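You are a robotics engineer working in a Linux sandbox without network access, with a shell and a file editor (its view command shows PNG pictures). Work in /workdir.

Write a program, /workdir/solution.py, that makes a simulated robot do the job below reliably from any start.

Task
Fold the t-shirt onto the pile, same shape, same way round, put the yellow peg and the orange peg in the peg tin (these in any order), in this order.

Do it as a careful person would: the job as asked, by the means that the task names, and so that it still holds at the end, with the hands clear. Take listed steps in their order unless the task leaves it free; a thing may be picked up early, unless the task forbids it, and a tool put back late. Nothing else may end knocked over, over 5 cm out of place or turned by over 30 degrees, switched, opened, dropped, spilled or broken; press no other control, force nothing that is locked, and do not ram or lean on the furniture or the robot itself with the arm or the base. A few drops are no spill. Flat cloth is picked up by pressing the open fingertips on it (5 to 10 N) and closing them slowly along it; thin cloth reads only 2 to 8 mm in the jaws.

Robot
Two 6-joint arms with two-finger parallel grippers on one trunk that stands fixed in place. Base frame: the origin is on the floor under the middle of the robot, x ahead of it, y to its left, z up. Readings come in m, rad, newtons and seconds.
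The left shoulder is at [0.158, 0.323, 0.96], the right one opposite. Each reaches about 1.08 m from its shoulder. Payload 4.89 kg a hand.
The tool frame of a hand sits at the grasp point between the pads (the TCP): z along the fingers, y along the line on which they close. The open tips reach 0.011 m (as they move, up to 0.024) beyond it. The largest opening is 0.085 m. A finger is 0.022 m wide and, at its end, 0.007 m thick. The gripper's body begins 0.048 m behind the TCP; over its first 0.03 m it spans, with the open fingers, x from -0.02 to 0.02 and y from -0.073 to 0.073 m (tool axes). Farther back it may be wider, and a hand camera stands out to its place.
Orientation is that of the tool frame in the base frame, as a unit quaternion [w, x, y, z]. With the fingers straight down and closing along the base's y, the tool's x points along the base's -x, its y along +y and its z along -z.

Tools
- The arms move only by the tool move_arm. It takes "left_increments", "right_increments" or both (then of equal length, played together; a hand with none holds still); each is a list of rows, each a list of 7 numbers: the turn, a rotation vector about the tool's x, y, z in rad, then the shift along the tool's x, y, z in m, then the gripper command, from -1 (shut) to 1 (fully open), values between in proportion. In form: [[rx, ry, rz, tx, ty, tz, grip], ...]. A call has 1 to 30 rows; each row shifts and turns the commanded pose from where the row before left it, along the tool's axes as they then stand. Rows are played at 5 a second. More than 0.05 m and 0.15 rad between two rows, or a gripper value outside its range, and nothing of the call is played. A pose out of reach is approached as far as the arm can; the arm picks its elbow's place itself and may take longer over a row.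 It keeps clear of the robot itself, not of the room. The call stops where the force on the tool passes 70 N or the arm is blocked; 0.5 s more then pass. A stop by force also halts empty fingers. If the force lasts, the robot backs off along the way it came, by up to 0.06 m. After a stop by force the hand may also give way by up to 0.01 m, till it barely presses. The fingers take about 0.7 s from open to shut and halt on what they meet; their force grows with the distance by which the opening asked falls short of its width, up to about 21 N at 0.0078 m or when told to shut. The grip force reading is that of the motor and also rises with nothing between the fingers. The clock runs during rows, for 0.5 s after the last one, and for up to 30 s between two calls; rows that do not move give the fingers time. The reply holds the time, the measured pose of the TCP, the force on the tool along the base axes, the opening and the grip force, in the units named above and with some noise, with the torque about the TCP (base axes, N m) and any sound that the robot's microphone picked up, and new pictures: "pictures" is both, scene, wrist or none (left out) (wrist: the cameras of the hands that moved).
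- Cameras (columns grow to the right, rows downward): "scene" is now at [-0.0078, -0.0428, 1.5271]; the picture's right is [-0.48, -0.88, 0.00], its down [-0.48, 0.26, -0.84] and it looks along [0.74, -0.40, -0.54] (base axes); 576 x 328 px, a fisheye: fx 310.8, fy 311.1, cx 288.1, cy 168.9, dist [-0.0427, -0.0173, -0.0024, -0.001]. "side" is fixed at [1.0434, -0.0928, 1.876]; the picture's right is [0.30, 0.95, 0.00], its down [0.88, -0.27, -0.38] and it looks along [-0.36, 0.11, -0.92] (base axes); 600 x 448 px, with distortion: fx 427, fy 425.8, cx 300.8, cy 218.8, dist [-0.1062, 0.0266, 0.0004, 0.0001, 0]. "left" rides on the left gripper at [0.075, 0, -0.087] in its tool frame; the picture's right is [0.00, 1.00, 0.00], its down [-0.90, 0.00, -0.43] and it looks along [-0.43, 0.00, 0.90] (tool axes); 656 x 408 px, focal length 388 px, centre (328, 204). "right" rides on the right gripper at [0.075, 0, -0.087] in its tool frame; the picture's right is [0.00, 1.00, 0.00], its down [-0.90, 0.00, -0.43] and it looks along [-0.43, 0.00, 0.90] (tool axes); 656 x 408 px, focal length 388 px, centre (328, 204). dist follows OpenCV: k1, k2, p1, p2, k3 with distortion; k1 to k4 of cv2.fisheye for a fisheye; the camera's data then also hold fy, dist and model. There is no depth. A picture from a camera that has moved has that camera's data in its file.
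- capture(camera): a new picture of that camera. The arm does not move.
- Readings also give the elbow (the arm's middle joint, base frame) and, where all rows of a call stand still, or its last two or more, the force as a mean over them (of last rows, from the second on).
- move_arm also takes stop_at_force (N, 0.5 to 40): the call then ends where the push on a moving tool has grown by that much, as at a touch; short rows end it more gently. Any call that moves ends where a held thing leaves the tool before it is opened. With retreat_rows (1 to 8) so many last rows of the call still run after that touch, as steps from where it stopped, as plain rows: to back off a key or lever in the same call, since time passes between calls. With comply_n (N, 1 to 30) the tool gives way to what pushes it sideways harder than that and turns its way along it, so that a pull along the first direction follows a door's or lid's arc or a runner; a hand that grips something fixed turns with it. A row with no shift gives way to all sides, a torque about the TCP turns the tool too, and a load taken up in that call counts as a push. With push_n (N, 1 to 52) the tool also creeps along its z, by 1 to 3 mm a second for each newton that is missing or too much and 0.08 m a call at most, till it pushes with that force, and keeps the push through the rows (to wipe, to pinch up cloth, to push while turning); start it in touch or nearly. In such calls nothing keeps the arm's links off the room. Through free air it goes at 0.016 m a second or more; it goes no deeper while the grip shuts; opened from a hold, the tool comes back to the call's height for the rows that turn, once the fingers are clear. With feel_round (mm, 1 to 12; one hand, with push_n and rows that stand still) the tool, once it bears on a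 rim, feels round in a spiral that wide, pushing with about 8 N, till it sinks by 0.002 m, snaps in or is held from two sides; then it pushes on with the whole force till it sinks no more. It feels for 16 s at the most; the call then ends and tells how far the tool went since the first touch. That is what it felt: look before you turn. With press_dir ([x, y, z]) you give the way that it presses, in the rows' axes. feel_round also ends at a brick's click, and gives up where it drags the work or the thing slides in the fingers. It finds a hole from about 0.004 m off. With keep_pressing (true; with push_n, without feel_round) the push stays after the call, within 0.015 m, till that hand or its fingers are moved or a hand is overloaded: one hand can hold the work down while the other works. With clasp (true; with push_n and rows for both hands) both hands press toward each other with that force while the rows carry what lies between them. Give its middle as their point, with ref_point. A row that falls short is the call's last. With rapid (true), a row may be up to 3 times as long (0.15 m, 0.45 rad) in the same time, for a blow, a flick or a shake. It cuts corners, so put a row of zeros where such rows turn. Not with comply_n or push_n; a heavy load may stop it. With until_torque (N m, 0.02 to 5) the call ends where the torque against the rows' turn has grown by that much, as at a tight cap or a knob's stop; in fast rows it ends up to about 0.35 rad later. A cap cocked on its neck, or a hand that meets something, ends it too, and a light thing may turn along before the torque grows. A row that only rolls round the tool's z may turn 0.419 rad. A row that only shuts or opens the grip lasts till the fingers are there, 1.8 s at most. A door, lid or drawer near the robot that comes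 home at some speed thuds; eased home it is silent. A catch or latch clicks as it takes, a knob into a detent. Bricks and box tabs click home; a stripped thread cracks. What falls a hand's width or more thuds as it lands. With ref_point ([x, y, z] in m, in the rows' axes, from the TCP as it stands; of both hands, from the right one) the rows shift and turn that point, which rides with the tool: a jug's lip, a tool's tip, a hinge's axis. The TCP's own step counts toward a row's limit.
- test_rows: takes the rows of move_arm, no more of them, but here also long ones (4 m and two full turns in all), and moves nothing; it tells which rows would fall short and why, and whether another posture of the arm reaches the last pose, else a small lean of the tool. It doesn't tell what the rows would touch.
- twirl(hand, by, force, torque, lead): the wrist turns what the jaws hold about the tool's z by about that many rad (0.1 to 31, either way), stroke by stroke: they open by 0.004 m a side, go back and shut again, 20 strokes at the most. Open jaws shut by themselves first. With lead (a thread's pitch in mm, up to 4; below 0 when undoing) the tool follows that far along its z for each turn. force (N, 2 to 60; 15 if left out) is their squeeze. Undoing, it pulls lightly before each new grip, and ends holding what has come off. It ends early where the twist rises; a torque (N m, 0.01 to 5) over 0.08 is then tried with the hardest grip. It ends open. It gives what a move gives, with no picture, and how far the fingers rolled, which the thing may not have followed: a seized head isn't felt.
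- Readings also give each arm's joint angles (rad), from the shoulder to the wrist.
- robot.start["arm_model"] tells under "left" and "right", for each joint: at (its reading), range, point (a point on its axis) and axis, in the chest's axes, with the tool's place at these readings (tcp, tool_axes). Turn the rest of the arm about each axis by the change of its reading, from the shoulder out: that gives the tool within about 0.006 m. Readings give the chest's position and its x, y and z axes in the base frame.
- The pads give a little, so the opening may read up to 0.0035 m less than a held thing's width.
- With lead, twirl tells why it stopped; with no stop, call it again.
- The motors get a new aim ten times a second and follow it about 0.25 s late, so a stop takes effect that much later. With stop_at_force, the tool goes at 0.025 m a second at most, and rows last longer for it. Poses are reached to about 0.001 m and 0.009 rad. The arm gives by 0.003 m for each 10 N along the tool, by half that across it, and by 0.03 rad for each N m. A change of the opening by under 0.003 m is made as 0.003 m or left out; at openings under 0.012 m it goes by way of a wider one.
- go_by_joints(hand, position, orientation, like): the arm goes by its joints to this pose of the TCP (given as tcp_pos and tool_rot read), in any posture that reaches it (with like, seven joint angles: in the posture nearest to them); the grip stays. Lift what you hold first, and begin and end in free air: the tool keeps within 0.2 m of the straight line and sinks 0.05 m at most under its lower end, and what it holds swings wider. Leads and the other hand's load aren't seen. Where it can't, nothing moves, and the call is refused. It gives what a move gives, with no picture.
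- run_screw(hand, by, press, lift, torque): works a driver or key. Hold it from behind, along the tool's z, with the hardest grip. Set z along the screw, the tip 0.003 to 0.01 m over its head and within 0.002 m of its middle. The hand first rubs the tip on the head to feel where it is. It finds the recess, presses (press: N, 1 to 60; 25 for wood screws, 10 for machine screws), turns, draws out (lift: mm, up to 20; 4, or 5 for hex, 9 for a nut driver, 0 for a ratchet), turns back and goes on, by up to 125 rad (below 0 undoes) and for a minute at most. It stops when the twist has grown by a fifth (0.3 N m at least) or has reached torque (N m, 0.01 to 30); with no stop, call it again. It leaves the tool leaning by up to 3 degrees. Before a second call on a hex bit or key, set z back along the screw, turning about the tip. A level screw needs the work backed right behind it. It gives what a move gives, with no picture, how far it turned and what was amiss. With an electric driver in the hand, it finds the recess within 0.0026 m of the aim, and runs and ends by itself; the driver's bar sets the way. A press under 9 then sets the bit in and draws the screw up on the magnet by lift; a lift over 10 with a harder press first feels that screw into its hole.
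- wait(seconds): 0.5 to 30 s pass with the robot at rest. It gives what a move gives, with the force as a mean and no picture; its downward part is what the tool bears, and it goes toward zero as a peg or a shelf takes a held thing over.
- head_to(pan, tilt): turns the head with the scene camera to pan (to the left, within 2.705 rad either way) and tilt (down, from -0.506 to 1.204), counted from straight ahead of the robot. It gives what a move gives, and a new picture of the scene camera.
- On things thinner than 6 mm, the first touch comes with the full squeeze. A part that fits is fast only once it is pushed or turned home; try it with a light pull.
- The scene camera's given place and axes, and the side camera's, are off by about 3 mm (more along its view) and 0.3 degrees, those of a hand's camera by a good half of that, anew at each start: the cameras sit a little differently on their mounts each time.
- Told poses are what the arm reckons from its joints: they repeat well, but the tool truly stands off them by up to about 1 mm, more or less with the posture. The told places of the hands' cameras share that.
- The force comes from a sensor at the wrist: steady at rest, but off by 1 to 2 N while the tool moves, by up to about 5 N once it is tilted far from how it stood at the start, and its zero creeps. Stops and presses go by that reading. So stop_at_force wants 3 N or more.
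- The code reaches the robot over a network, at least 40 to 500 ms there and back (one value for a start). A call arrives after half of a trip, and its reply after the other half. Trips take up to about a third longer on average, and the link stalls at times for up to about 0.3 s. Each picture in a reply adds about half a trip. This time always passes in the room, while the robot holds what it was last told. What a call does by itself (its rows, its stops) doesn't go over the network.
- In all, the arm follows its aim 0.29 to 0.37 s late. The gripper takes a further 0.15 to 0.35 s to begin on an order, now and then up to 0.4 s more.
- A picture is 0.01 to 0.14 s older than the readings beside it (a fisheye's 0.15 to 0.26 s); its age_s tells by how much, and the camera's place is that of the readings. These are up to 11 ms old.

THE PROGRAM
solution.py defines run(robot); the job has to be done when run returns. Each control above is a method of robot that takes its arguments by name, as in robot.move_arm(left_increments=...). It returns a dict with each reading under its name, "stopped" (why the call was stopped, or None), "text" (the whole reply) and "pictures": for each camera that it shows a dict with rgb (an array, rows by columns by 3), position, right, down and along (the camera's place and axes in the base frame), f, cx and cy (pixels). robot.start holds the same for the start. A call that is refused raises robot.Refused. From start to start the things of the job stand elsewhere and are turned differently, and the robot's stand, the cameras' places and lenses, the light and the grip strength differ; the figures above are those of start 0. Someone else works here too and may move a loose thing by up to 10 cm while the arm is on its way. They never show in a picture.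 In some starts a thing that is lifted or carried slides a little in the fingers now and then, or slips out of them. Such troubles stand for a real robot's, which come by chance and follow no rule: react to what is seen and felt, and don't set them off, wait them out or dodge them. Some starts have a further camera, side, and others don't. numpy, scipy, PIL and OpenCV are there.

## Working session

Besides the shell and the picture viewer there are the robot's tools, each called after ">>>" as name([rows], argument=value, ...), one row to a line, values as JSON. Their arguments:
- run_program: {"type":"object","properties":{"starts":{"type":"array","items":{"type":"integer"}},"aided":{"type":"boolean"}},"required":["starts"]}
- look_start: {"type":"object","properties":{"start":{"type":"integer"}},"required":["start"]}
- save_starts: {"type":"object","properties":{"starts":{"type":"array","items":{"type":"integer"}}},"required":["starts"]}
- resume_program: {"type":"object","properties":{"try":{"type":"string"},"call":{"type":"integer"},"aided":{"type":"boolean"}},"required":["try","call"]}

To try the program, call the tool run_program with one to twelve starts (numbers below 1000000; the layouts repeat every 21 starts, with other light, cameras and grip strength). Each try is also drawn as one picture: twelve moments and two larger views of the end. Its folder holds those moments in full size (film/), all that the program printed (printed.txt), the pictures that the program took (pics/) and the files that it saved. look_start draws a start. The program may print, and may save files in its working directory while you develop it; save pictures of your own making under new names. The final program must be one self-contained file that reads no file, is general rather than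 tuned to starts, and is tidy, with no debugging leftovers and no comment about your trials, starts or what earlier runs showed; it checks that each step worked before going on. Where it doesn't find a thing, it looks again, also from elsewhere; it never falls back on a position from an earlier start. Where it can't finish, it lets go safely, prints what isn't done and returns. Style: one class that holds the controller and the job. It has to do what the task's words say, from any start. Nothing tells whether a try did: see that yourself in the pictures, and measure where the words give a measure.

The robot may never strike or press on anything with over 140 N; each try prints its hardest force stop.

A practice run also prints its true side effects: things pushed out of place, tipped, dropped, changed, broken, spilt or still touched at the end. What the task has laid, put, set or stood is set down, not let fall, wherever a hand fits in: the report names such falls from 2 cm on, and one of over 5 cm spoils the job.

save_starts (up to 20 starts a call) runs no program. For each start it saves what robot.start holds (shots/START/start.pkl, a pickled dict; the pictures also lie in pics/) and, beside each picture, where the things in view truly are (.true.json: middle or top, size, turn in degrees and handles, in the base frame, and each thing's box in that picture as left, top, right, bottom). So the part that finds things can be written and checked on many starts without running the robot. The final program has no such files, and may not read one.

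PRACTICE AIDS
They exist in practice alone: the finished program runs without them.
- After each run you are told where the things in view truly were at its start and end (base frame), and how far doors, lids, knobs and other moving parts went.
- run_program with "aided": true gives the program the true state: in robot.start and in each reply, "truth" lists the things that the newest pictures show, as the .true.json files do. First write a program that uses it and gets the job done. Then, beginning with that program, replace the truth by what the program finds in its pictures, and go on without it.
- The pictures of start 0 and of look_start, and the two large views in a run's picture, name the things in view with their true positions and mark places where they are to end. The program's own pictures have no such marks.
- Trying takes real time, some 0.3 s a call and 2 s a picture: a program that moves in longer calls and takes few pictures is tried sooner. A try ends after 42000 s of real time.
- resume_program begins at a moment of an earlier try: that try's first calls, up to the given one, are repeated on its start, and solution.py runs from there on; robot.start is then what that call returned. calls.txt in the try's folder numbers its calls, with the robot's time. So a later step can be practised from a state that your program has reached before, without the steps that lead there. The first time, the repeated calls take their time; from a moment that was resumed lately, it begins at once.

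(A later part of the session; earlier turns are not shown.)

```bash
cd /workdir; ls; ls runs; for n in 0 9 3 4 13; do echo "=== $n"; grep '>>' runs/009_start$n/printed.txt | head -60; done
```

```text
dev
pics
runs
shots
solution.py
src
start0
v
003_start0
004_start10
004_start12
004_start14
005_start10
006_start10
006_start12
006_start14
006_start24
006_start3
006_start31
007_start14
008_start0
008_start13
008_start14
008_start17
008_start19
008_start3
008_start8
008_start9
009_start0
009_start1
009_start11
009_start13
009_start14
009_start16
009_start19
009_start20
009_start3
009_start4
009_start8
009_start9
=== 0
[3 4.2|15] >> table (0.6956844169091729-0.0023421120219233853j) -0.19289296088047211 [-0.935  0.46 ]
[3 4.2|15] >> survey shirt 0.208-0.319j true 0.192-0.325j 0 corners 0.208-0.335j 0.188-0.271j 0.175-0.231j 0.240-0.411j neck 0.219-0.213j top 0.813
[3 4.2|15] >> survey pile 0.235-0.567j 
[3 4.2|15] >> survey tin 0.117+0.047j true 0.127+0.041j -107
[3 4.2|15] >> survey yellow peg 0.316+0.042j true 0.316+0.036j 162
[3 4.2|15] >> survey orange peg 0.240+0.268j true 0.237+0.263j 30
[7 11.0|35] >> pile 0.235-0.582j 17.4 size 0.218+0.179j h 0.0407 true 0.234-0.578j -74
[9 13.8|46] >> tin 0.128+0.042j 73 size 0.142+0.097j true 0.127+0.041j -107
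[11 15.4|52] >> yellow peg 0.317+0.038j -18 true 0.316+0.036j 162
[16 31.8|104] >> moved yellow peg 0.317+0.038j -> 0.290+0.380j True
[18 33.5|111] >> orange peg 0.240+0.264j 30 true 0.237+0.263j 30
[23 49.1|154] >> moved orange peg 0.240+0.264j -> 0.180+0.380j True
[25 51.1|162] >> tin 0.128+0.042j 73 size 0.142+0.095j true 0.127+0.041j -107
[32 64.2|207] >> tin 0.404+0.299j 90 size 0.141+0.113j true 0.409+0.300j -90
[32 64.2|207] >> var {} Place(at=(0.11-0.20000000000000717j), yaw=-1.5707963267948966) 0.11999999999999283
[38 86.5|994] >> spread true 0.072+0.120j 0 corners 0.186-0.092j 0.304+0.180j 0.097+0.263j 0.020-0.035j neck -0.008+0.216j top 0.771
[41 89.2|1027] >> see pile 0.235-0.582j 17.8 true 0.234-0.578j -74
[41 89.2|1027] >> push 0.235-0.582j 18 -> 0.238-0.376j -45 diff 0.51 dir 90
[45 98.9|1063] >> see pile 0.243-0.374j -41.9 true 0.242-0.376j -131
[45 98.9|1063] >> push 0.243-0.374j -42 -> 0.110-0.200j -90 diff 0.52 dir -180
[49 109.0|1103] >> see pile 0.124-0.196j -90.0 true 0.117-0.196j -179
[51 111.1|1109] >> waist {'left': np.complex128(0.1243332271356765+0.2310560382150419j), 'right': np.complex128(0.026973056436011958-0.016207887371407798j)} 0.010383297242790513 true 0.071+0.120j 0 corners 0.186-0.091j 0.304+0.180j 0.097+0.263j 0.009-0.036j neck -0.013+0.216j top 0.771
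[55 133.6|1701] >> halved true 0.141-0.207j 0 corners 0.252-0.243j 0.012-0.274j -0.008-0.240j 0.308-0.222j neck 0.132-0.302j top 0.818
[58 136.9|1712] >> packet 0.147-0.207j 175 true 0.141-0.207j 0 corners 0.252-0.243j 0.012-0.274j -0.008-0.240j 0.308-0.222j neck 0.132-0.302j top 0.818 | pile true 0.117-0.196j -179
[61 152.9|2013] >> tucked true 0.106-0.213j 0 corners 0.132-0.270j 0.014-0.280j -0.007-0.245j 0.193-0.261j neck 0.126-0.315j top 0.83
[64 155.8|2021] >> packet 0.100-0.211j 84 true 0.106-0.213j 0 corners 0.132-0.270j 0.014-0.280j -0.007-0.245j 0.193-0.261j neck 0.126-0.315j top 0.83 | pile true 0.117-0.196j -178
[67 167.1|2283] >> tucked true 0.119-0.214j 0 corners 0.129-0.268j 0.106-0.275j 0.082-0.262j 0.191-0.263j neck 0.127-0.324j top 0.833
[70 169.8|2292] >> packet 0.117-0.220j 90 true 0.119-0.214j 0 corners 0.129-0.268j 0.106-0.275j 0.082-0.262j 0.191-0.263j neck 0.127-0.324j top 0.833 | pile true 0.117-0.196j -178
[70 169.8|2292] >> push 0.124-0.196j -90 -> 0.119-0.370j -88 diff 0.10 dir 0
[74 177.8|2341] >> packet 0.114-0.388j 92 true 0.117-0.383j 0 corners 0.129-0.436j 0.106-0.444j 0.081-0.432j 0.190-0.429j neck 0.130-0.494j top 0.833 | pile true 0.114-0.364j -176
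[74 177.8|2341] >> see pile 0.120-0.364j -88.1 true 0.114-0.364j -176
[74 177.8|2341] >> push 0.120-0.364j -88 -> 0.235-0.582j 17 diff 0.81 dir 0
[78 187.3|2444] >> packet 0.238-0.546j 20 true 0.238-0.547j 0 corners 0.287-0.520j 0.300-0.544j 0.295-0.569j 0.264-0.464j neck 0.343-0.507j top 0.833 | pile true 0.220-0.554j -72
[78 187.3|2444] >> see pile 0.214-0.548j 19.5 true 0.220-0.554j -72
[78 187.3|2444] >> push 0.214-0.548j 20 -> 0.235-0.582j 17 diff 0.57 dir -90
[82 194.3|2484] >> packet 0.249-0.571j 16 true 0.249-0.571j 0 corners 0.299-0.547j 0.311-0.571j 0.305-0.596j 0.279-0.490j neck 0.356-0.535j top 0.832 | pile true 0.232-0.578j -74
[82 194.3|2484] >> see pile 0.225-0.571j 16.0 true 0.232-0.578j -74
[84 196.8|2491] >> tin 0.403+0.299j 90 size 0.141+0.114j true 0.409+0.300j -90
[91 210.8|2552] >> tin 0.134+0.040j 72 size 0.142+0.096j true 0.133+0.039j -107
[93 212.3|2557] >> tin 0.134+0.040j 73 size 0.142+0.095j true 0.133+0.039j -107
[93 212.3|2557] >> in tin yellow peg False true 0.289+0.380j -178
[95 215.3|2567] >> yellow peg 0.291+0.383j 2 true 0.289+0.380j -178
[100 234.0|2644] >> moved yellow peg 0.291+0.383j -> 0.126+0.062j True
[102 236.2|2653] >> tin 0.134+0.040j 73 size 0.142+0.095j true 0.133+0.039j -107
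[102 236.2|2653] >> in tin yellow peg True true 0.129+0.067j 74
[104 238.0|2661] >> tin 0.134+0.040j 73 size 0.142+0.095j true 0.133+0.039j -107
[104 238.0|2661] >> in tin orange peg False true 0.177+0.380j 0
[106 240.9|2670] >> orange peg 0.179+0.382j -0 true 0.177+0.380j 0
[111 259.3|2737] >> moved orange peg 0.179+0.382j -> 0.142+0.019j True
[113 261.6|2743] >> tin 0.135+0.040j 73 size 0.142+0.095j true 0.134+0.039j -107
[113 261.6|2743] >> in tin orange peg True true 0.146+0.025j -108
=== 9
    super().survey(); s.log('>> table', s.origin, np.angle(s.inward) / DEG, np.array(s.table_ends))
=== 3
[3 4.2|14] >> table (0.6959095251680912-0.000910332434838136j) -0.07494965197798661 [-0.755  0.65 ]
[3 4.2|14] >> survey shirt 0.216-0.096j true 0.199-0.097j 0 corners 0.217-0.102j 0.178-0.047j 0.153-0.013j 0.271-0.164j neck 0.188+0.018j top 0.813
[3 4.2|14] >> survey pile 0.235-0.418j 
[3 4.2|14] >> survey tin 0.086+0.289j true 0.095+0.294j -105
[3 4.2|14] >> survey yellow peg 0.169+0.449j true 0.168+0.453j 115
[3 4.2|14] >> survey orange peg 0.207+0.264j true 0.206+0.267j -40
[7 11.8|37] >> pile 0.238-0.414j -7.1 size 0.219+0.180j h 0.0391 true 0.236-0.414j -98
[9 14.2|47] >> tin 0.093+0.297j 75 size 0.141+0.095j true 0.095+0.294j -105
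[11 16.0|53] >> yellow peg 0.168+0.454j -65 true 0.168+0.453j 115
[16 28.1|86] >> moved yellow peg 0.168+0.454j -> 0.200+0.460j True
[18 30.4|94] >> orange peg 0.206+0.269j -40 true 0.206+0.267j -40
[23 41.3|126] >> moved orange peg 0.206+0.269j -> 0.260+0.380j True
[25 43.2|133] >> tin 0.093+0.296j 75 size 0.141+0.094j true 0.095+0.294j -105
[32 57.0|173] >> tin 0.088+0.403j 180 size 0.142+0.089j true 0.089+0.401j 180
[32 57.0|173] >> var {} Place(at=(0.11-0.20500000000001117j), yaw=-1.5707963267948966) 0.11499999999998883
[38 78.0|992] >> spread true 0.055+0.117j 0 corners 0.048+0.096j 0.053+0.307j 0.114+0.275j 0.040-0.120j neck 0.048+0.053j top 0.065
[41 80.5|1016] >> see pile 0.237-0.413j -7.9 true 0.236-0.414j -98
[41 80.5|1016] >> push 0.237-0.413j -8 -> 0.181-0.526j -43 diff 0.59 dir -90
[45 88.9|1046] >> see pile 0.175-0.521j -48.7 true 0.171-0.524j -138
[45 88.9|1046] >> push 0.175-0.521j -49 -> 0.110-0.205j -90 diff 0.73 dir 180
[49 99.0|1081] >> see pile 0.091-0.205j -76.2 true 0.086-0.206j -166
[49 99.0|1082] >> push 0.091-0.205j -76 -> 0.177-0.197j -84 diff 0.24 dir 90
[53 105.6|1103] >> see pile 0.176-0.196j -83.1 true 0.172-0.197j -174
[53 105.6|1103] >> push 0.176-0.196j -83 -> 0.110-0.205j -90 diff 0.17 dir -90
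[57 112.9|1123] >> see pile 0.112-0.197j -94.3 true 0.107-0.198j 175
    def halve_onto_pile(s): super().halve_onto_pile(); s.log('>> halved',s.true('shirt')); s.snap('side')
    e,o=super().waist(); s.log('>> waist',e,o,s.true('shirt')); s.film=True; return e,o
=== 4
[3 4.6|16] >> table (0.6960101436492971-0.000790566873925448j) -0.06507969205941182 [-0.735  0.66 ]
[3 4.6|16] >> survey shirt 0.199-0.145j true 0.186-0.154j 0 corners 0.205-0.157j 0.160-0.108j 0.131-0.077j 0.266-0.213j neck 0.162-0.042j top 0.813
[3 4.6|16] >> survey pile 0.195-0.443j 
[3 4.6|16] >> survey tin 0.088+0.311j true 0.099+0.308j -81
[3 4.6|16] >> survey yellow peg 0.208+0.132j true 0.208+0.124j -146
[3 4.6|16] >> survey orange peg 0.217+0.325j true 0.211+0.321j 172
[7 12.6|39] >> pile 0.197-0.452j -1.8 size 0.218+0.179j h 0.0405 true 0.200-0.451j -93
[9 15.1|48] >> tin 0.096+0.308j 98 size 0.141+0.095j true 0.099+0.308j -81
[11 17.6|54] >> yellow peg 0.206+0.125j 33 true 0.208+0.124j -146
[16 32.5|100] >> moved yellow peg 0.206+0.125j -> 0.260+0.420j True
[18 34.4|107] >> orange peg 0.210+0.323j -8 true 0.211+0.321j 172
[23 46.3|142] >> moved orange peg 0.210+0.323j -> 0.200+0.500j True
[25 48.0|150] >> tin 0.096+0.308j 99 size 0.141+0.094j true 0.099+0.308j -81
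[32 64.0|203] >> tin 0.100+0.402j 180 size 0.142+0.090j true 0.102+0.401j 0
[32 64.0|203] >> var {'swing': 0} Place(at=(0.11-0.20500000000001162j), yaw=-1.5707963267948966) 0.11499999999998839
[38 86.6|1026] >> spread true 0.093+0.112j 0 corners 0.069+0.072j 0.079+0.286j 0.005+0.255j 0.156-0.083j neck 0.138+0.100j top 0.056
[41 90.0|1048] >> see pile 0.198-0.452j -1.6 true 0.200-0.451j -93
[41 90.0|1048] >> push 0.198-0.452j -2 -> 0.253-0.282j -25 diff 0.31 dir 90
[45 99.4|1079] >> see pile 0.246-0.271j -21.5 true 0.247-0.272j -111
[45 99.4|1080] >> push 0.246-0.271j -21 -> 0.146-0.412j -68 diff 0.38 dir -90
[49 110.2|1114] >> see pile 0.132-0.403j -72.2 true 0.132-0.404j -162
[49 110.2|1114] >> push 0.132-0.403j -72 -> 0.110-0.205j -90 diff 0.36 dir 180
[53 120.7|1141] >> see pile 0.102-0.203j -84.0 true 0.101-0.204j -174
    def halve_onto_pile(s): super().halve_onto_pile(); s.log('>> halved',s.true('shirt')); s.snap('side')
    e,o=super().waist(); s.log('>> waist',e,o,s.true('shirt')); s.film=True; return e,o
=== 13
[3 5.5|14] >> table (0.7508178918306196+0.002004993896506234j) 0.15300303362784354 [-0.795  0.615]
[3 5.5|14] >> survey shirt 0.225-0.141j true 0.202-0.152j -0 corners 0.219-0.159j 0.187-0.101j 0.165-0.064j 0.266-0.227j neck 0.204-0.037j top 0.813
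[3 5.5|14] >> survey pile 0.189-0.470j 
[3 5.5|14] >> survey tin 0.156+0.189j true 0.162+0.181j -112
[3 5.5|14] >> survey yellow peg 0.185+0.494j true 0.181+0.484j -154
[3 5.5|14] >> survey orange peg 0.131+0.353j true 0.126+0.342j -80
[7 14.7|42] >> pile 0.185-0.476j 7.7 size 0.219+0.179j h 0.0383 true 0.189-0.475j -84
[9 17.4|54] >> tin 0.161+0.180j 68 size 0.141+0.094j true 0.162+0.181j -112
[11 19.9|61] >> yellow peg 0.181+0.484j 26 true 0.181+0.484j -154
[16 31.9|98] >> moved yellow peg 0.181+0.484j -> 0.270+0.550j True
[18 34.0|105] >> orange peg 0.126+0.341j -80 true 0.126+0.342j -80
[23 47.5|146] >> moved orange peg 0.126+0.341j -> 0.330+0.470j True
[25 49.8|155] >> tin 0.162+0.180j 68 size 0.141+0.094j true 0.162+0.181j -112
[32 64.6|207] >> tin 0.162+0.488j 180 size 0.142+0.091j true 0.160+0.489j -180
[32 64.6|207] >> var {} Place(at=(0.11-0.1150000000000102j), yaw=-1.5707963267948966) 0.2049999999999898
[38 89.5|1046] >> spread true 0.038+0.213j -0 corners 0.131+0.027j 0.243+0.277j 0.031+0.349j -0.003+0.045j neck -0.020+0.297j top 0.768
[41 92.6|1068] >> see pile 0.184-0.476j 7.9 true 0.189-0.475j -84
[41 92.6|1069] >> push 0.184-0.476j 8 -> 0.192-0.325j -50 diff 0.60 dir 90
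[45 102.1|1097] >> see pile 0.197-0.322j -45.6 true 0.200-0.325j -135
[45 102.1|1097] >> push 0.197-0.322j -46 -> 0.110-0.115j -90 diff 0.63 dir -180
[49 112.9|1128] >> see pile 0.093-0.106j -78.7 true 0.095-0.107j -169
[49 112.9|1128] >> push 0.093-0.106j -79 -> 0.113-0.229j -91 diff 0.17 dir 0
[53 121.5|1179] >> see pile 0.116-0.224j -87.4 true 0.119-0.224j -178
[53 121.5|1179] >> push 0.116-0.224j -87 -> 0.110-0.115j -90 diff 0.08 dir -180
[57 129.9|1212] >> see pile 0.107-0.110j -88.5 true 0.106-0.110j -177
    def halve_onto_pile(s): super().halve_onto_pile(); s.log('>> halved',s.true('shirt')); s.snap('side')
    e,o=super().waist(); s.log('>> waist',e,o,s.true('shirt')); s.film=True; return e,o
```

```bash
cd /workdir; cat src/main.py | sed -n 1,430p
```

```text
"""Fold a crumpled t-shirt onto its pile, then put two pegs in the peg tin.

Places are complex numbers in the table's frame: the real part is the depth from
the table's near edge, the imaginary part runs to the left along that edge.
Heights are counted from the table top.
"""
from collections import namedtuple

import cv2
import numpy as np
from scipy.spatial.transform import Rotation

# A pose of the fingertips. `lean` is the way the fingers point, as long as their angle from upright.
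Pose = namedtuple("Pose", "at height yaw lean width")
Place = namedtuple("Place", "at yaw")

HANDS = ("left", "right")
SIDE = {"left": 1, "right": -1}
DEG = np.pi / 180
DOWN = np.diag([-1.0, 1.0, -1.0])
FULL_OPENING = 0.085
USUAL_TABLE_HEIGHT = 0.74
FRONT_FACE = 0.016  # seen from the head, the table's front face adds this much to its top
UPRIGHT_REACH = 0.915
CORNERS = np.array([1 + 1j, -1 + 1j, -1 - 1j, 1 - 1j])
PEGS = ("yellow peg", "orange peg")

# Colours as (log red/green, log blue/green), counted from the colour of the table's wood.
COLOURS = {
    "wood": lambda r, b: (abs(r) < 0.11) & (abs(b) < 0.13),
    "shirt": lambda r, b: (b - r > 0.8) & (b > 0.3),
    "print": lambda r, b: (b < 0.15) & (r > -0.3),
    "pile": lambda r, b: (r > 0.22) & (b > 0.14),
    "tin": lambda r, b: (r < -0.36) & (b < 0.2),
    "yellow peg": lambda r, b: (b < -0.4) & (r < 0.24) & (r > -0.3),
    "orange peg": lambda r, b: (r > 0.3) & (b < -0.1),
}
# The height at which a thing's outline is seen, and the least area and greatest radius of that outline.
OUTLINES = {
    "shirt": (0.006, 0.012, 0.35),
    "pile": (0.03, 0.028, 0.2),
    "tin": (0.036, 0.008, 0.125),
    "yellow peg": (0.011, 0.0003, 0.065),
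    "orange peg": (0.011, 0.0003, 0.065),
}


class LaundryRobot:
    def __init__(self, robot):
        self.robot = robot
        self.readings = dict(robot.start)
        self.table_z = USUAL_TABLE_HEIGHT
        self.origin, self.inward = 0j, 1 + 0j
        self.table_ends = (-1.5, 1.5)
        self.places = {}
        self.aim = {}
        self.picture = None
        self.read_aims()

    # ------------------------------------------------------------------ geometry

    @staticmethod
    def unit(angle):
        return np.exp(1j * angle)

    @staticmethod
    def wrap(angle, about=0.0, period=2 * np.pi):
        return about + (angle - about + period / 2) % period - period / 2

    @staticmethod
    def tip_length(width):
        """How far the fingertips reach beyond the TCP at this opening."""
        return np.sqrt(0.0572 ** 2 - max(width / 2 - 0.005, 0) ** 2) - 0.0332

    @staticmethod
    def distance_to_line(points, start, end):
        along = np.clip(((points - start) / (end - start + 1e-9)).real, 0, 1)
        return abs(points - start - along * (end - start))

    @staticmethod
    def rectangle(points):
        """The smallest rectangle round the points: its Place (yaw along its length) and size."""
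        (x, y), (a, b), angle = cv2.minAreaRect(np.c_[points.real, points.imag].astype(np.float32))
        return Place(complex(x, y), angle * DEG + (a < b) * np.pi / 2), complex(max(a, b), min(a, b))

    def to_base(self, at, height):
        flat = self.origin + np.asarray(at) * self.inward
        return np.stack([flat.real, flat.imag, np.broadcast_to(self.table_z + height, flat.shape)], -1)

    def to_table(self, point):
        return (complex(point[0], point[1]) - self.origin) / self.inward

    def shoulder(self, hand):
        return self.to_table(self.robot.start["arm_model"][hand]["point"][0])

    def heading(self, hand, at):
        return np.angle(at - self.shoulder(hand))

    def tool_frame(self, pose):
        """The TCP and the tool's axes in the base frame."""
        lean = pose.lean * self.inward
        axes = (Rotation.from_rotvec([lean.imag, -lean.real, 0])
                * Rotation.from_rotvec([0, 0, pose.yaw + np.angle(self.inward)])).as_matrix() @ DOWN
        return self.to_base(pose.at, pose.height) - self.tip_length(pose.width) * axes[:, 2], axes

    def measured_pose(self, hand, width, about):
        w, x, y, z = self.readings[hand + "_tool_rot"]
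        axes = Rotation.from_quat([x, y, z, w]).as_matrix()
        tip = np.array(self.readings[hand + "_tcp_pos"]) + self.tip_length(width) * axes[:, 2]
        lean = np.arccos(np.clip(-axes[2, 2], -1, 1)) * self.unit(np.arctan2(axes[1, 2], axes[0, 2]))
        upright = Rotation.from_rotvec([-lean.imag, lean.real, 0]).as_matrix() @ axes @ DOWN
        yaw = np.arctan2(upright[1, 0], upright[0, 0]) - np.angle(self.inward)
        return Pose(self.to_table(tip), tip[2] - self.table_z, self.wrap(yaw, about), lean / self.inward, width)

    def spare_reach(self, hand, pose):
        """How much farther the arm could stretch in this pose."""
        tcp, axes = self.tool_frame(pose)
        shoulder = np.add(self.robot.start["arm_model"][hand]["point"][0], self.robot.start["chest position"])
        wrist = tcp - 0.242 * axes[:, 2] - shoulder
        pan = np.arctan2(wrist[1], wrist[0]) + SIDE[hand] * np.arcsin(min(0.134 / np.hypot(*wrist[:2]), 1))
        across = np.array([-np.sin(pan), np.cos(pan), 0])
        link = np.cross(axes[:, 2], across)
        return 0.817 - np.linalg.norm(wrist - 0.1 * link / np.linalg.norm(link) + SIDE[hand] * 0.134 * across)

    def in_reach(self, hand, pose):
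        """The pose, leaned away from the shoulder as far as the arm needs to get there."""
        step = 2 * DEG * self.unit(self.heading(hand, pose.at))
        while self.spare_reach(hand, pose) < 0.01 and abs(pose.lean) < 75 * DEG:
            pose = pose._replace(lean=pose.lean + step)
        return pose

    def level_in_reach(self, hand, pose):
        """The pose brought into reach, first by the lean that keeps both fingertips level."""
        step = 2 * DEG * self.unit(self.wrap(pose.yaw, self.heading(hand, pose.at), np.pi))
        while self.spare_reach(hand, pose) < 0.01 and abs(pose.lean + step) < 38 * DEG:
            pose = pose._replace(lean=pose.lean + step)
        return self.in_reach(hand, pose)

    def grip_pose(self, hand, at, yaw, width, play=0.0, most_lean=42):
        """A pose with both fingertips level, as upright and as near this yaw as reach allows, or None."""
        heading = self.heading(hand, at)
        turns = np.arange(-play, play + 1, 5)
        options = sorted(((lean, turn) for lean in range(0, most_lean + 1, 3) for turn in turns),
                         key=lambda option: option[0] + 0.7 * abs(option[1]))
        for lean, turn in options:
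            way = self.wrap(yaw + turn * DEG, heading, np.pi)
            pose = Pose(at, 0.0, way, lean * DEG * self.unit(way), width)
            if self.spare_reach(hand, pose) > 0.01:
                return pose
        return None

    # ------------------------------------------------------------------ motion

    def call(self, control, **arguments):
        reply = getattr(self.robot, control)(**arguments)
        self.readings.update(reply)
        return reply

    def read_aims(self):
        for hand in HANDS:
            width = min(self.readings[hand + "_opening"], FULL_OPENING)
            self.aim[hand] = self.measured_pose(hand, width, 0.0)

    def force(self, hand):
        return np.array(self.readings[hand + "_ft_force"])

    def opening(self, hand):
        return self.readings[hand + "_opening"]

    def move(self, *steps, **options):
        """Play the steps and return the last reply.

        A step maps hands to poses; "stride" is its longest row (m), "rows" their least number.
        """
        hands = [hand for hand in HANDS if any(hand in step for step in steps)]
        rows = {hand: [] for hand in hands}
        for step in steps:
            goals = {hand: step.get(hand, self.aim[hand]) for hand in hands}
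            stride, count = step.get("stride", 0.048), step.get("rows", 1)
            for hand, goal in goals.items():
                start = self.aim[hand]
                shift = np.linalg.norm(self.tool_frame(goal)[0] - self.tool_frame(start)[0])
                turn = np.hypot(goal.yaw - start.yaw, abs(goal.lean - start.lean))
                count = max(count, int(np.ceil(max(shift / stride, turn / (2.9 * max(stride, 0.048))))))
            for hand, goal in goals.items():
                rows[hand] += self.rows_between(self.aim[hand], goal, count)
                self.aim[hand] = goal
        for first in range(0, len(rows[hands[0]]), 30):
            part = {hand + "_increments": rows[hand][first:first + 30] for hand in hands}
            table = np.concatenate(list(part.values()))
            rapid = (np.linalg.norm(table[:, :3], axis=1).max() > 0.149
                     or np.linalg.norm(table[:, 3:6], axis=1).max() > 0.0499)
            reply = self.call("move_arm", **part, **options, **({"rapid": True} if rapid else {}))
            if reply["stopped"]:
                break
        for hand in hands:
            aim = self.aim[hand]
            miss = np.linalg.norm(self.tool_frame(aim)[0] - self.readings[hand + "_tcp_pos"])
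            if reply["stopped"] or miss > 0.012:
                self.aim[hand] = self.measured_pose(hand, aim.width, aim.yaw)
        return reply

    def rows_between(self, start, goal, count):
        rows = []
        tcp, axes = self.tool_frame(start)
        for index in range(1, count + 1):
            pose = Pose(*(a + (b - a) * index / count for a, b in zip(start, goal)))
            next_tcp, next_axes = self.tool_frame(pose)
            row = [*Rotation.from_matrix(axes.T @ next_axes).as_rotvec(), *(axes.T @ (next_tcp - tcp)),
                   np.clip(2 * pose.width / FULL_OPENING - 1, -1, 1)]
            rows.append([float(value) for value in row])
            tcp, axes = next_tcp, next_axes
        return rows

    def raised(self, hand, pose, height):
        return self.in_reach(hand, pose._replace(height=height))

    def rest_pose(self, hand):
        return Pose(self.shoulder(hand) + 0.4, 0.3, 0.0, 0j, FULL_OPENING)

    def travel(self, goals, clearance=0.12):
        """Steps that take hands to these poses, up and over whatever lies on the table."""
        up = {hand: self.raised(hand, self.aim[hand], clearance)
              for hand in goals if self.aim[hand].height < clearance - 0.01}
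        over = {hand: self.raised(hand, goal, max(goal.height, clearance)) for hand, goal in goals.items()}
        steps = [{**up, "stride": 0.07}] if up else []
        steps.append({**over, "stride": 0.12})
        if any(goal.height < clearance for goal in goals.values()):
            steps.append({**goals, "stride": 0.06})
        return steps

    def rest(self):
        self.move(*self.travel({hand: self.rest_pose(hand) for hand in HANDS}))

    def with_other_resting(self, hand, pose):
        return {**{other: self.rest_pose(other) for other in HANDS}, hand: pose}

    def touch(self, hand, at, expected):
        """Feel for the height of a surface."""
        pose = self.in_reach(hand, Pose(at, expected + 0.03, self.heading(hand, at), 0j, 0.0))
        self.move(*self.travel(self.with_other_resting(hand, pose), expected + 0.12), {"rows": 2})
        if not self.move({hand: pose._replace(height=expected - 0.04)}, stop_at_force=5)["stopped"]:
            raise RuntimeError("felt no surface where one was expected")
        return self.aim[hand].height - 0.011 * np.sin(abs(pose.lean))

    # ------------------------------------------------------------------ vision

    @staticmethod
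    def project(camera, points):
        ray = (points - camera["position"]) @ np.array([camera["right"], camera["down"], camera["along"]]).T
        flat = (ray[..., 0] + 1j * ray[..., 1]) / np.maximum(ray[..., 2], 1e-3)
        if camera.get("model") == "fisheye":
            angle = np.minimum(np.arctan(abs(flat)), 1.3)
            flat = flat / (abs(flat) + 1e-9) * angle * np.polyval([*camera["dist"][::-1], 1], angle ** 2)
        return (camera["f"] * flat.real + camera["cx"],
                camera.get("fy", camera["f"]) * flat.imag + camera["cy"])

    @staticmethod
    def tints(picture):
        """Log red/green, log blue/green and log brightness of each pixel, counted from the wood's."""
        logs = np.log(cv2.GaussianBlur(picture["rgb"].astype(np.float32), (0, 0), 0.6) + 4)
        tints = np.dstack([logs[..., 0] - logs[..., 1], logs[..., 2] - logs[..., 1], logs[..., 1]])
        lit = tints[tints[..., 2] > 3.5]
        counts, reds, blues = np.histogram2d(lit[:, 0], lit[:, 1], [40, 50], [[0.05, 0.45], [-0.7, -0.2]])
        counts = cv2.GaussianBlur(counts, (0, 0), 2)
        peaks = (counts == cv2.dilate(counts, np.ones((7, 7)))) & (counts >= 0.12 * counts.max())
        yellowest = blues[:-1] < blues[peaks.any(axis=0).argmax()] + 0.12
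        red, blue = np.unravel_index((counts * yellowest).argmax(), counts.shape)
        wood = lit[(abs(lit[:, 0] - reds[red]) < 0.06) & (abs(lit[:, 1] - blues[blue]) < 0.06)]
        return tints - (np.median(wood, axis=0) if len(wood) > 500 else np.float32([0.22, -0.39, 4.6]))

    def top_view(self, picture, centre, half, height, step):
        """A grid of places round the centre, and the tints that the picture shows there at this height."""
        if "tints" not in picture:
            picture["tints"] = self.tints(picture)
        ticks = np.arange(-half, half, step)
        grid = centre + ticks[:, None] + 1j * ticks[None, :]
        columns, rows = self.project(picture, self.to_base(grid, height))
        return grid, cv2.remap(picture["tints"], columns.astype(np.float32), rows.astype(np.float32),
                               cv2.INTER_LINEAR, borderValue=(0, 0, -9))

    @staticmethod
    def coloured(view, name, darkest=-1.7):
        return COLOURS[name](view[..., 0], view[..., 1]) & (view[..., 2] > darkest)

    @staticmethod
    def morph(mask, operation, size):
        kernel = cv2.getStructuringElement(cv2.MORPH_ELLIPSE, (size, size))
        return cv2.morphologyEx(mask.astype(np.uint8), operation, kernel) > 0

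    @staticmethod
    def patches(mask):
        """The mask's patches with their holes filled, largest first."""
        contours, _ = cv2.findContours(mask.astype(np.uint8), cv2.RETR_EXTERNAL, cv2.CHAIN_APPROX_NONE)
        return [cv2.drawContours(np.zeros(mask.shape, np.uint8), [contour], 0, 1, -1) > 0
                for contour in sorted(contours, key=cv2.contourArea, reverse=True)[:6]]

    def on_table(self, at, margin=0.0):
        return ((at.real > margin) & (at.real < 0.7 - margin)
                & (at.imag > self.table_ends[0] + margin) & (at.imag < self.table_ends[1] - margin))

    def outline(self, picture, name, centre, half, step, whole=True):
        """The places that a thing covers, or None; unless `whole`, a part of it may be hidden."""
        height, area, radius = OUTLINES[name]
        grid, view = self.top_view(picture, centre, half, height, step)
        blurred = name in PEGS and not whole
        mask = self.coloured(view * (2, 2, 1) if blurred else view, name)
        mask = self.morph(mask & self.on_table(grid, 0.025 if blurred else 0.0), cv2.MORPH_CLOSE, 5)
        hidden = view[..., 2] < -1.25
        hidden[[0, -1], :] = hidden[:, [0, -1]] = True
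        patches = self.patches(self.morph(mask, cv2.MORPH_OPEN, 3))
        for patch in sorted(patches, key=lambda patch: -(view[patch, :2] ** 4).sum()):
            points = grid[patch]
            if len(points) * step ** 2 < area * (1 if whole else 0.3) or abs(points - points.mean()).max() > radius:
                continue
            inner, outer = (self.morph(patch, cv2.MORPH_DILATE, 2 * int(gap / step) + 1) for gap in (0.008, 0.018))
            ring = outer & ~inner & self.on_table(grid)
            if self.coloured(view, "wood")[ring].mean() > 0.35 and (hidden[ring].mean() < 0.08 or not whole):
                return points
        return None

    def scene_picture(self, pan):
        return self.call("head_to", pan=float(pan), tilt=0.72)["pictures"]["scene"]

    def look_at(self, hand, at, height, way=None):
        """A picture of this place from a hand's camera."""
        way = self.heading(hand, at) if way is None else way
        pose = Pose(at + (0.09 - 0.58 * height) * self.unit(way), height, way, 0j, FULL_OPENING)
        while self.spare_reach(hand, pose) < 0.01:
            pose = pose._replace(at=pose.at - 0.01 * self.unit(way))
        self.move(*self.travel(self.with_other_resting(hand, pose)), {"rows": 1})
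        self.picture = self.call("capture", camera=hand)["pictures"][hand]
        return self.picture

    def nearer_hand(self, *places):
        return min(HANDS, key=lambda hand: max(abs(at - self.shoulder(hand)) for at in places))

    def find_table(self, picture):
        """Set the table's frame from the straight edge of wood that faces the robot."""
        grid, view = self.top_view(picture, self.to_table((0.6, 0)), 1.2, 0.0, 0.005)
        wood = self.morph(self.coloured(view, "wood", -0.75), cv2.MORPH_CLOSE, 3)
        top = np.any([np.zeros_like(wood)] + [patch for patch in self.patches(self.morph(wood, cv2.MORPH_OPEN, 7))
                                              if patch.sum() > 2500], axis=0)
        if top.sum() < 8000:
            return False
        inner = self.origin + grid[top][::10] * self.inward
        rim = self.origin + grid[top & ~self.morph(top, cv2.MORPH_ERODE, 3)] * self.inward

        def edge_points(angle):
            depth = (rim / self.unit(angle)).real
            lines = np.percentile((inner / self.unit(angle)).real, 8) - np.arange(0, 0.2, 0.004)
            near = abs(depth - lines[:, None]) < 0.007
            return rim[near[near.sum(axis=1).argmax()]]

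        rough = max(np.arange(-60, 60, 0.5) * DEG, key=lambda angle: len(edge_points(angle)))
        edge = edge_points(rough) / self.unit(rough)
        if len(edge) < 80 or not 0.3 < edge.real.mean() < 1.0:
            return False
        self.inward = self.unit(rough - np.arctan(np.polyfit(edge.imag, edge.real, 1)[0]))
        self.origin = (np.median((edge_points(rough) / self.inward).real) + FRONT_FACE) * self.inward
        grid, view = self.top_view(picture, 0j, 1.3, 0.0, 0.005)
        wood = self.coloured(view, "wood", -0.75)
        bands = [wood[(grid.real[:, 0] > depth) & (grid.real[:, 0] < depth + 0.06)].mean(axis=0) > 0.9
                 for depth in (0.01, 0.2, 0.4)]
        top = grid.imag[0, self.morph(np.any(bands, axis=0)[None], cv2.MORPH_OPEN, 9)[0]]
        self.table_ends = (top.min(), top.max())
        self.read_aims()
        return True

    def rough_place(self, picture, name):
        points = self.outline(picture, name, 0.3 + 1j * np.mean(self.table_ends), 0.9, 0.003, whole=False)
        return None if points is None else points.mean()

    def sightings(self, name):
        """Where a thing may be: where it was last seen, then where the head and the hands see it."""
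        yield self.places.get(name)
        self.rest()
        yield self.rough_place(self.scene_picture(np.angle(self.inward)), name)
        for at in 0.24 + 1j * np.linspace(self.table_ends[0] + 0.15, self.table_ends[1] - 0.2, 5):
            yield self.rough_place(self.look_at(self.nearer_hand(at), at, 0.42), name)

    def inspect(self, name):
        """Look at a thing from close by and return its outline."""
        height, half, step = (0.31, 0.36, 0.0015) if name in ("shirt", "pile") else (0.2, 0.22, 0.001)
        for at in self.sightings(name):
            for extra in (0.0, 0.1, 0.05):
                if at is None:
                    break
                picture = self.look_at(self.nearer_hand(at), at, height + extra)
                points = self.outline(picture, name, at, half, step)
                if points is not None:
                    self.places[name] = points.mean()
                    return points
                at = self.rough_place(picture, name)
        raise RuntimeError(f"the {name} is nowhere to be seen")

    def glance(self, picture):
        """Note roughly where everything is, and look for what this picture does not show."""
        for name in OUTLINES:
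            at = self.rough_place(picture, name)
            if at is None:
                self.inspect(name)
            else:
                self.places[name] = at

    def survey(self):
        """Find the table and, roughly, everything on it."""
        self.rest()
        if not any(self.find_table(self.scene_picture(pan)) for pan in (0, -0.7, 0.7)):
            raise RuntimeError("the table is nowhere to be seen")
        picture = self.scene_picture(np.angle(self.inward))
        self.find_table(picture)
        self.glance(picture)

    # ------------------------------------------------------------------ pegs and tin

    def peg_place(self, name):
        points = self.inspect(name)
        middle = points.mean()
        yaw = np.angle(((points - middle) ** 2).sum()) / 2
        along = ((points - middle) / self.unit(yaw)).real
        return Place(middle + (along.max() + along.min()) / 2 * self.unit(yaw), yaw)

    def tin_place(self):
        return self.rectangle(self.inspect("tin"))

    def carry(self, hand, grip, goal, lift, thickness, opening):
        """Grip a thing, carry it to the goal and set it down; tell whether it stayed in the hand."""
        def holding():
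            return thickness[0] < self.opening(hand) < thickness[1]
```

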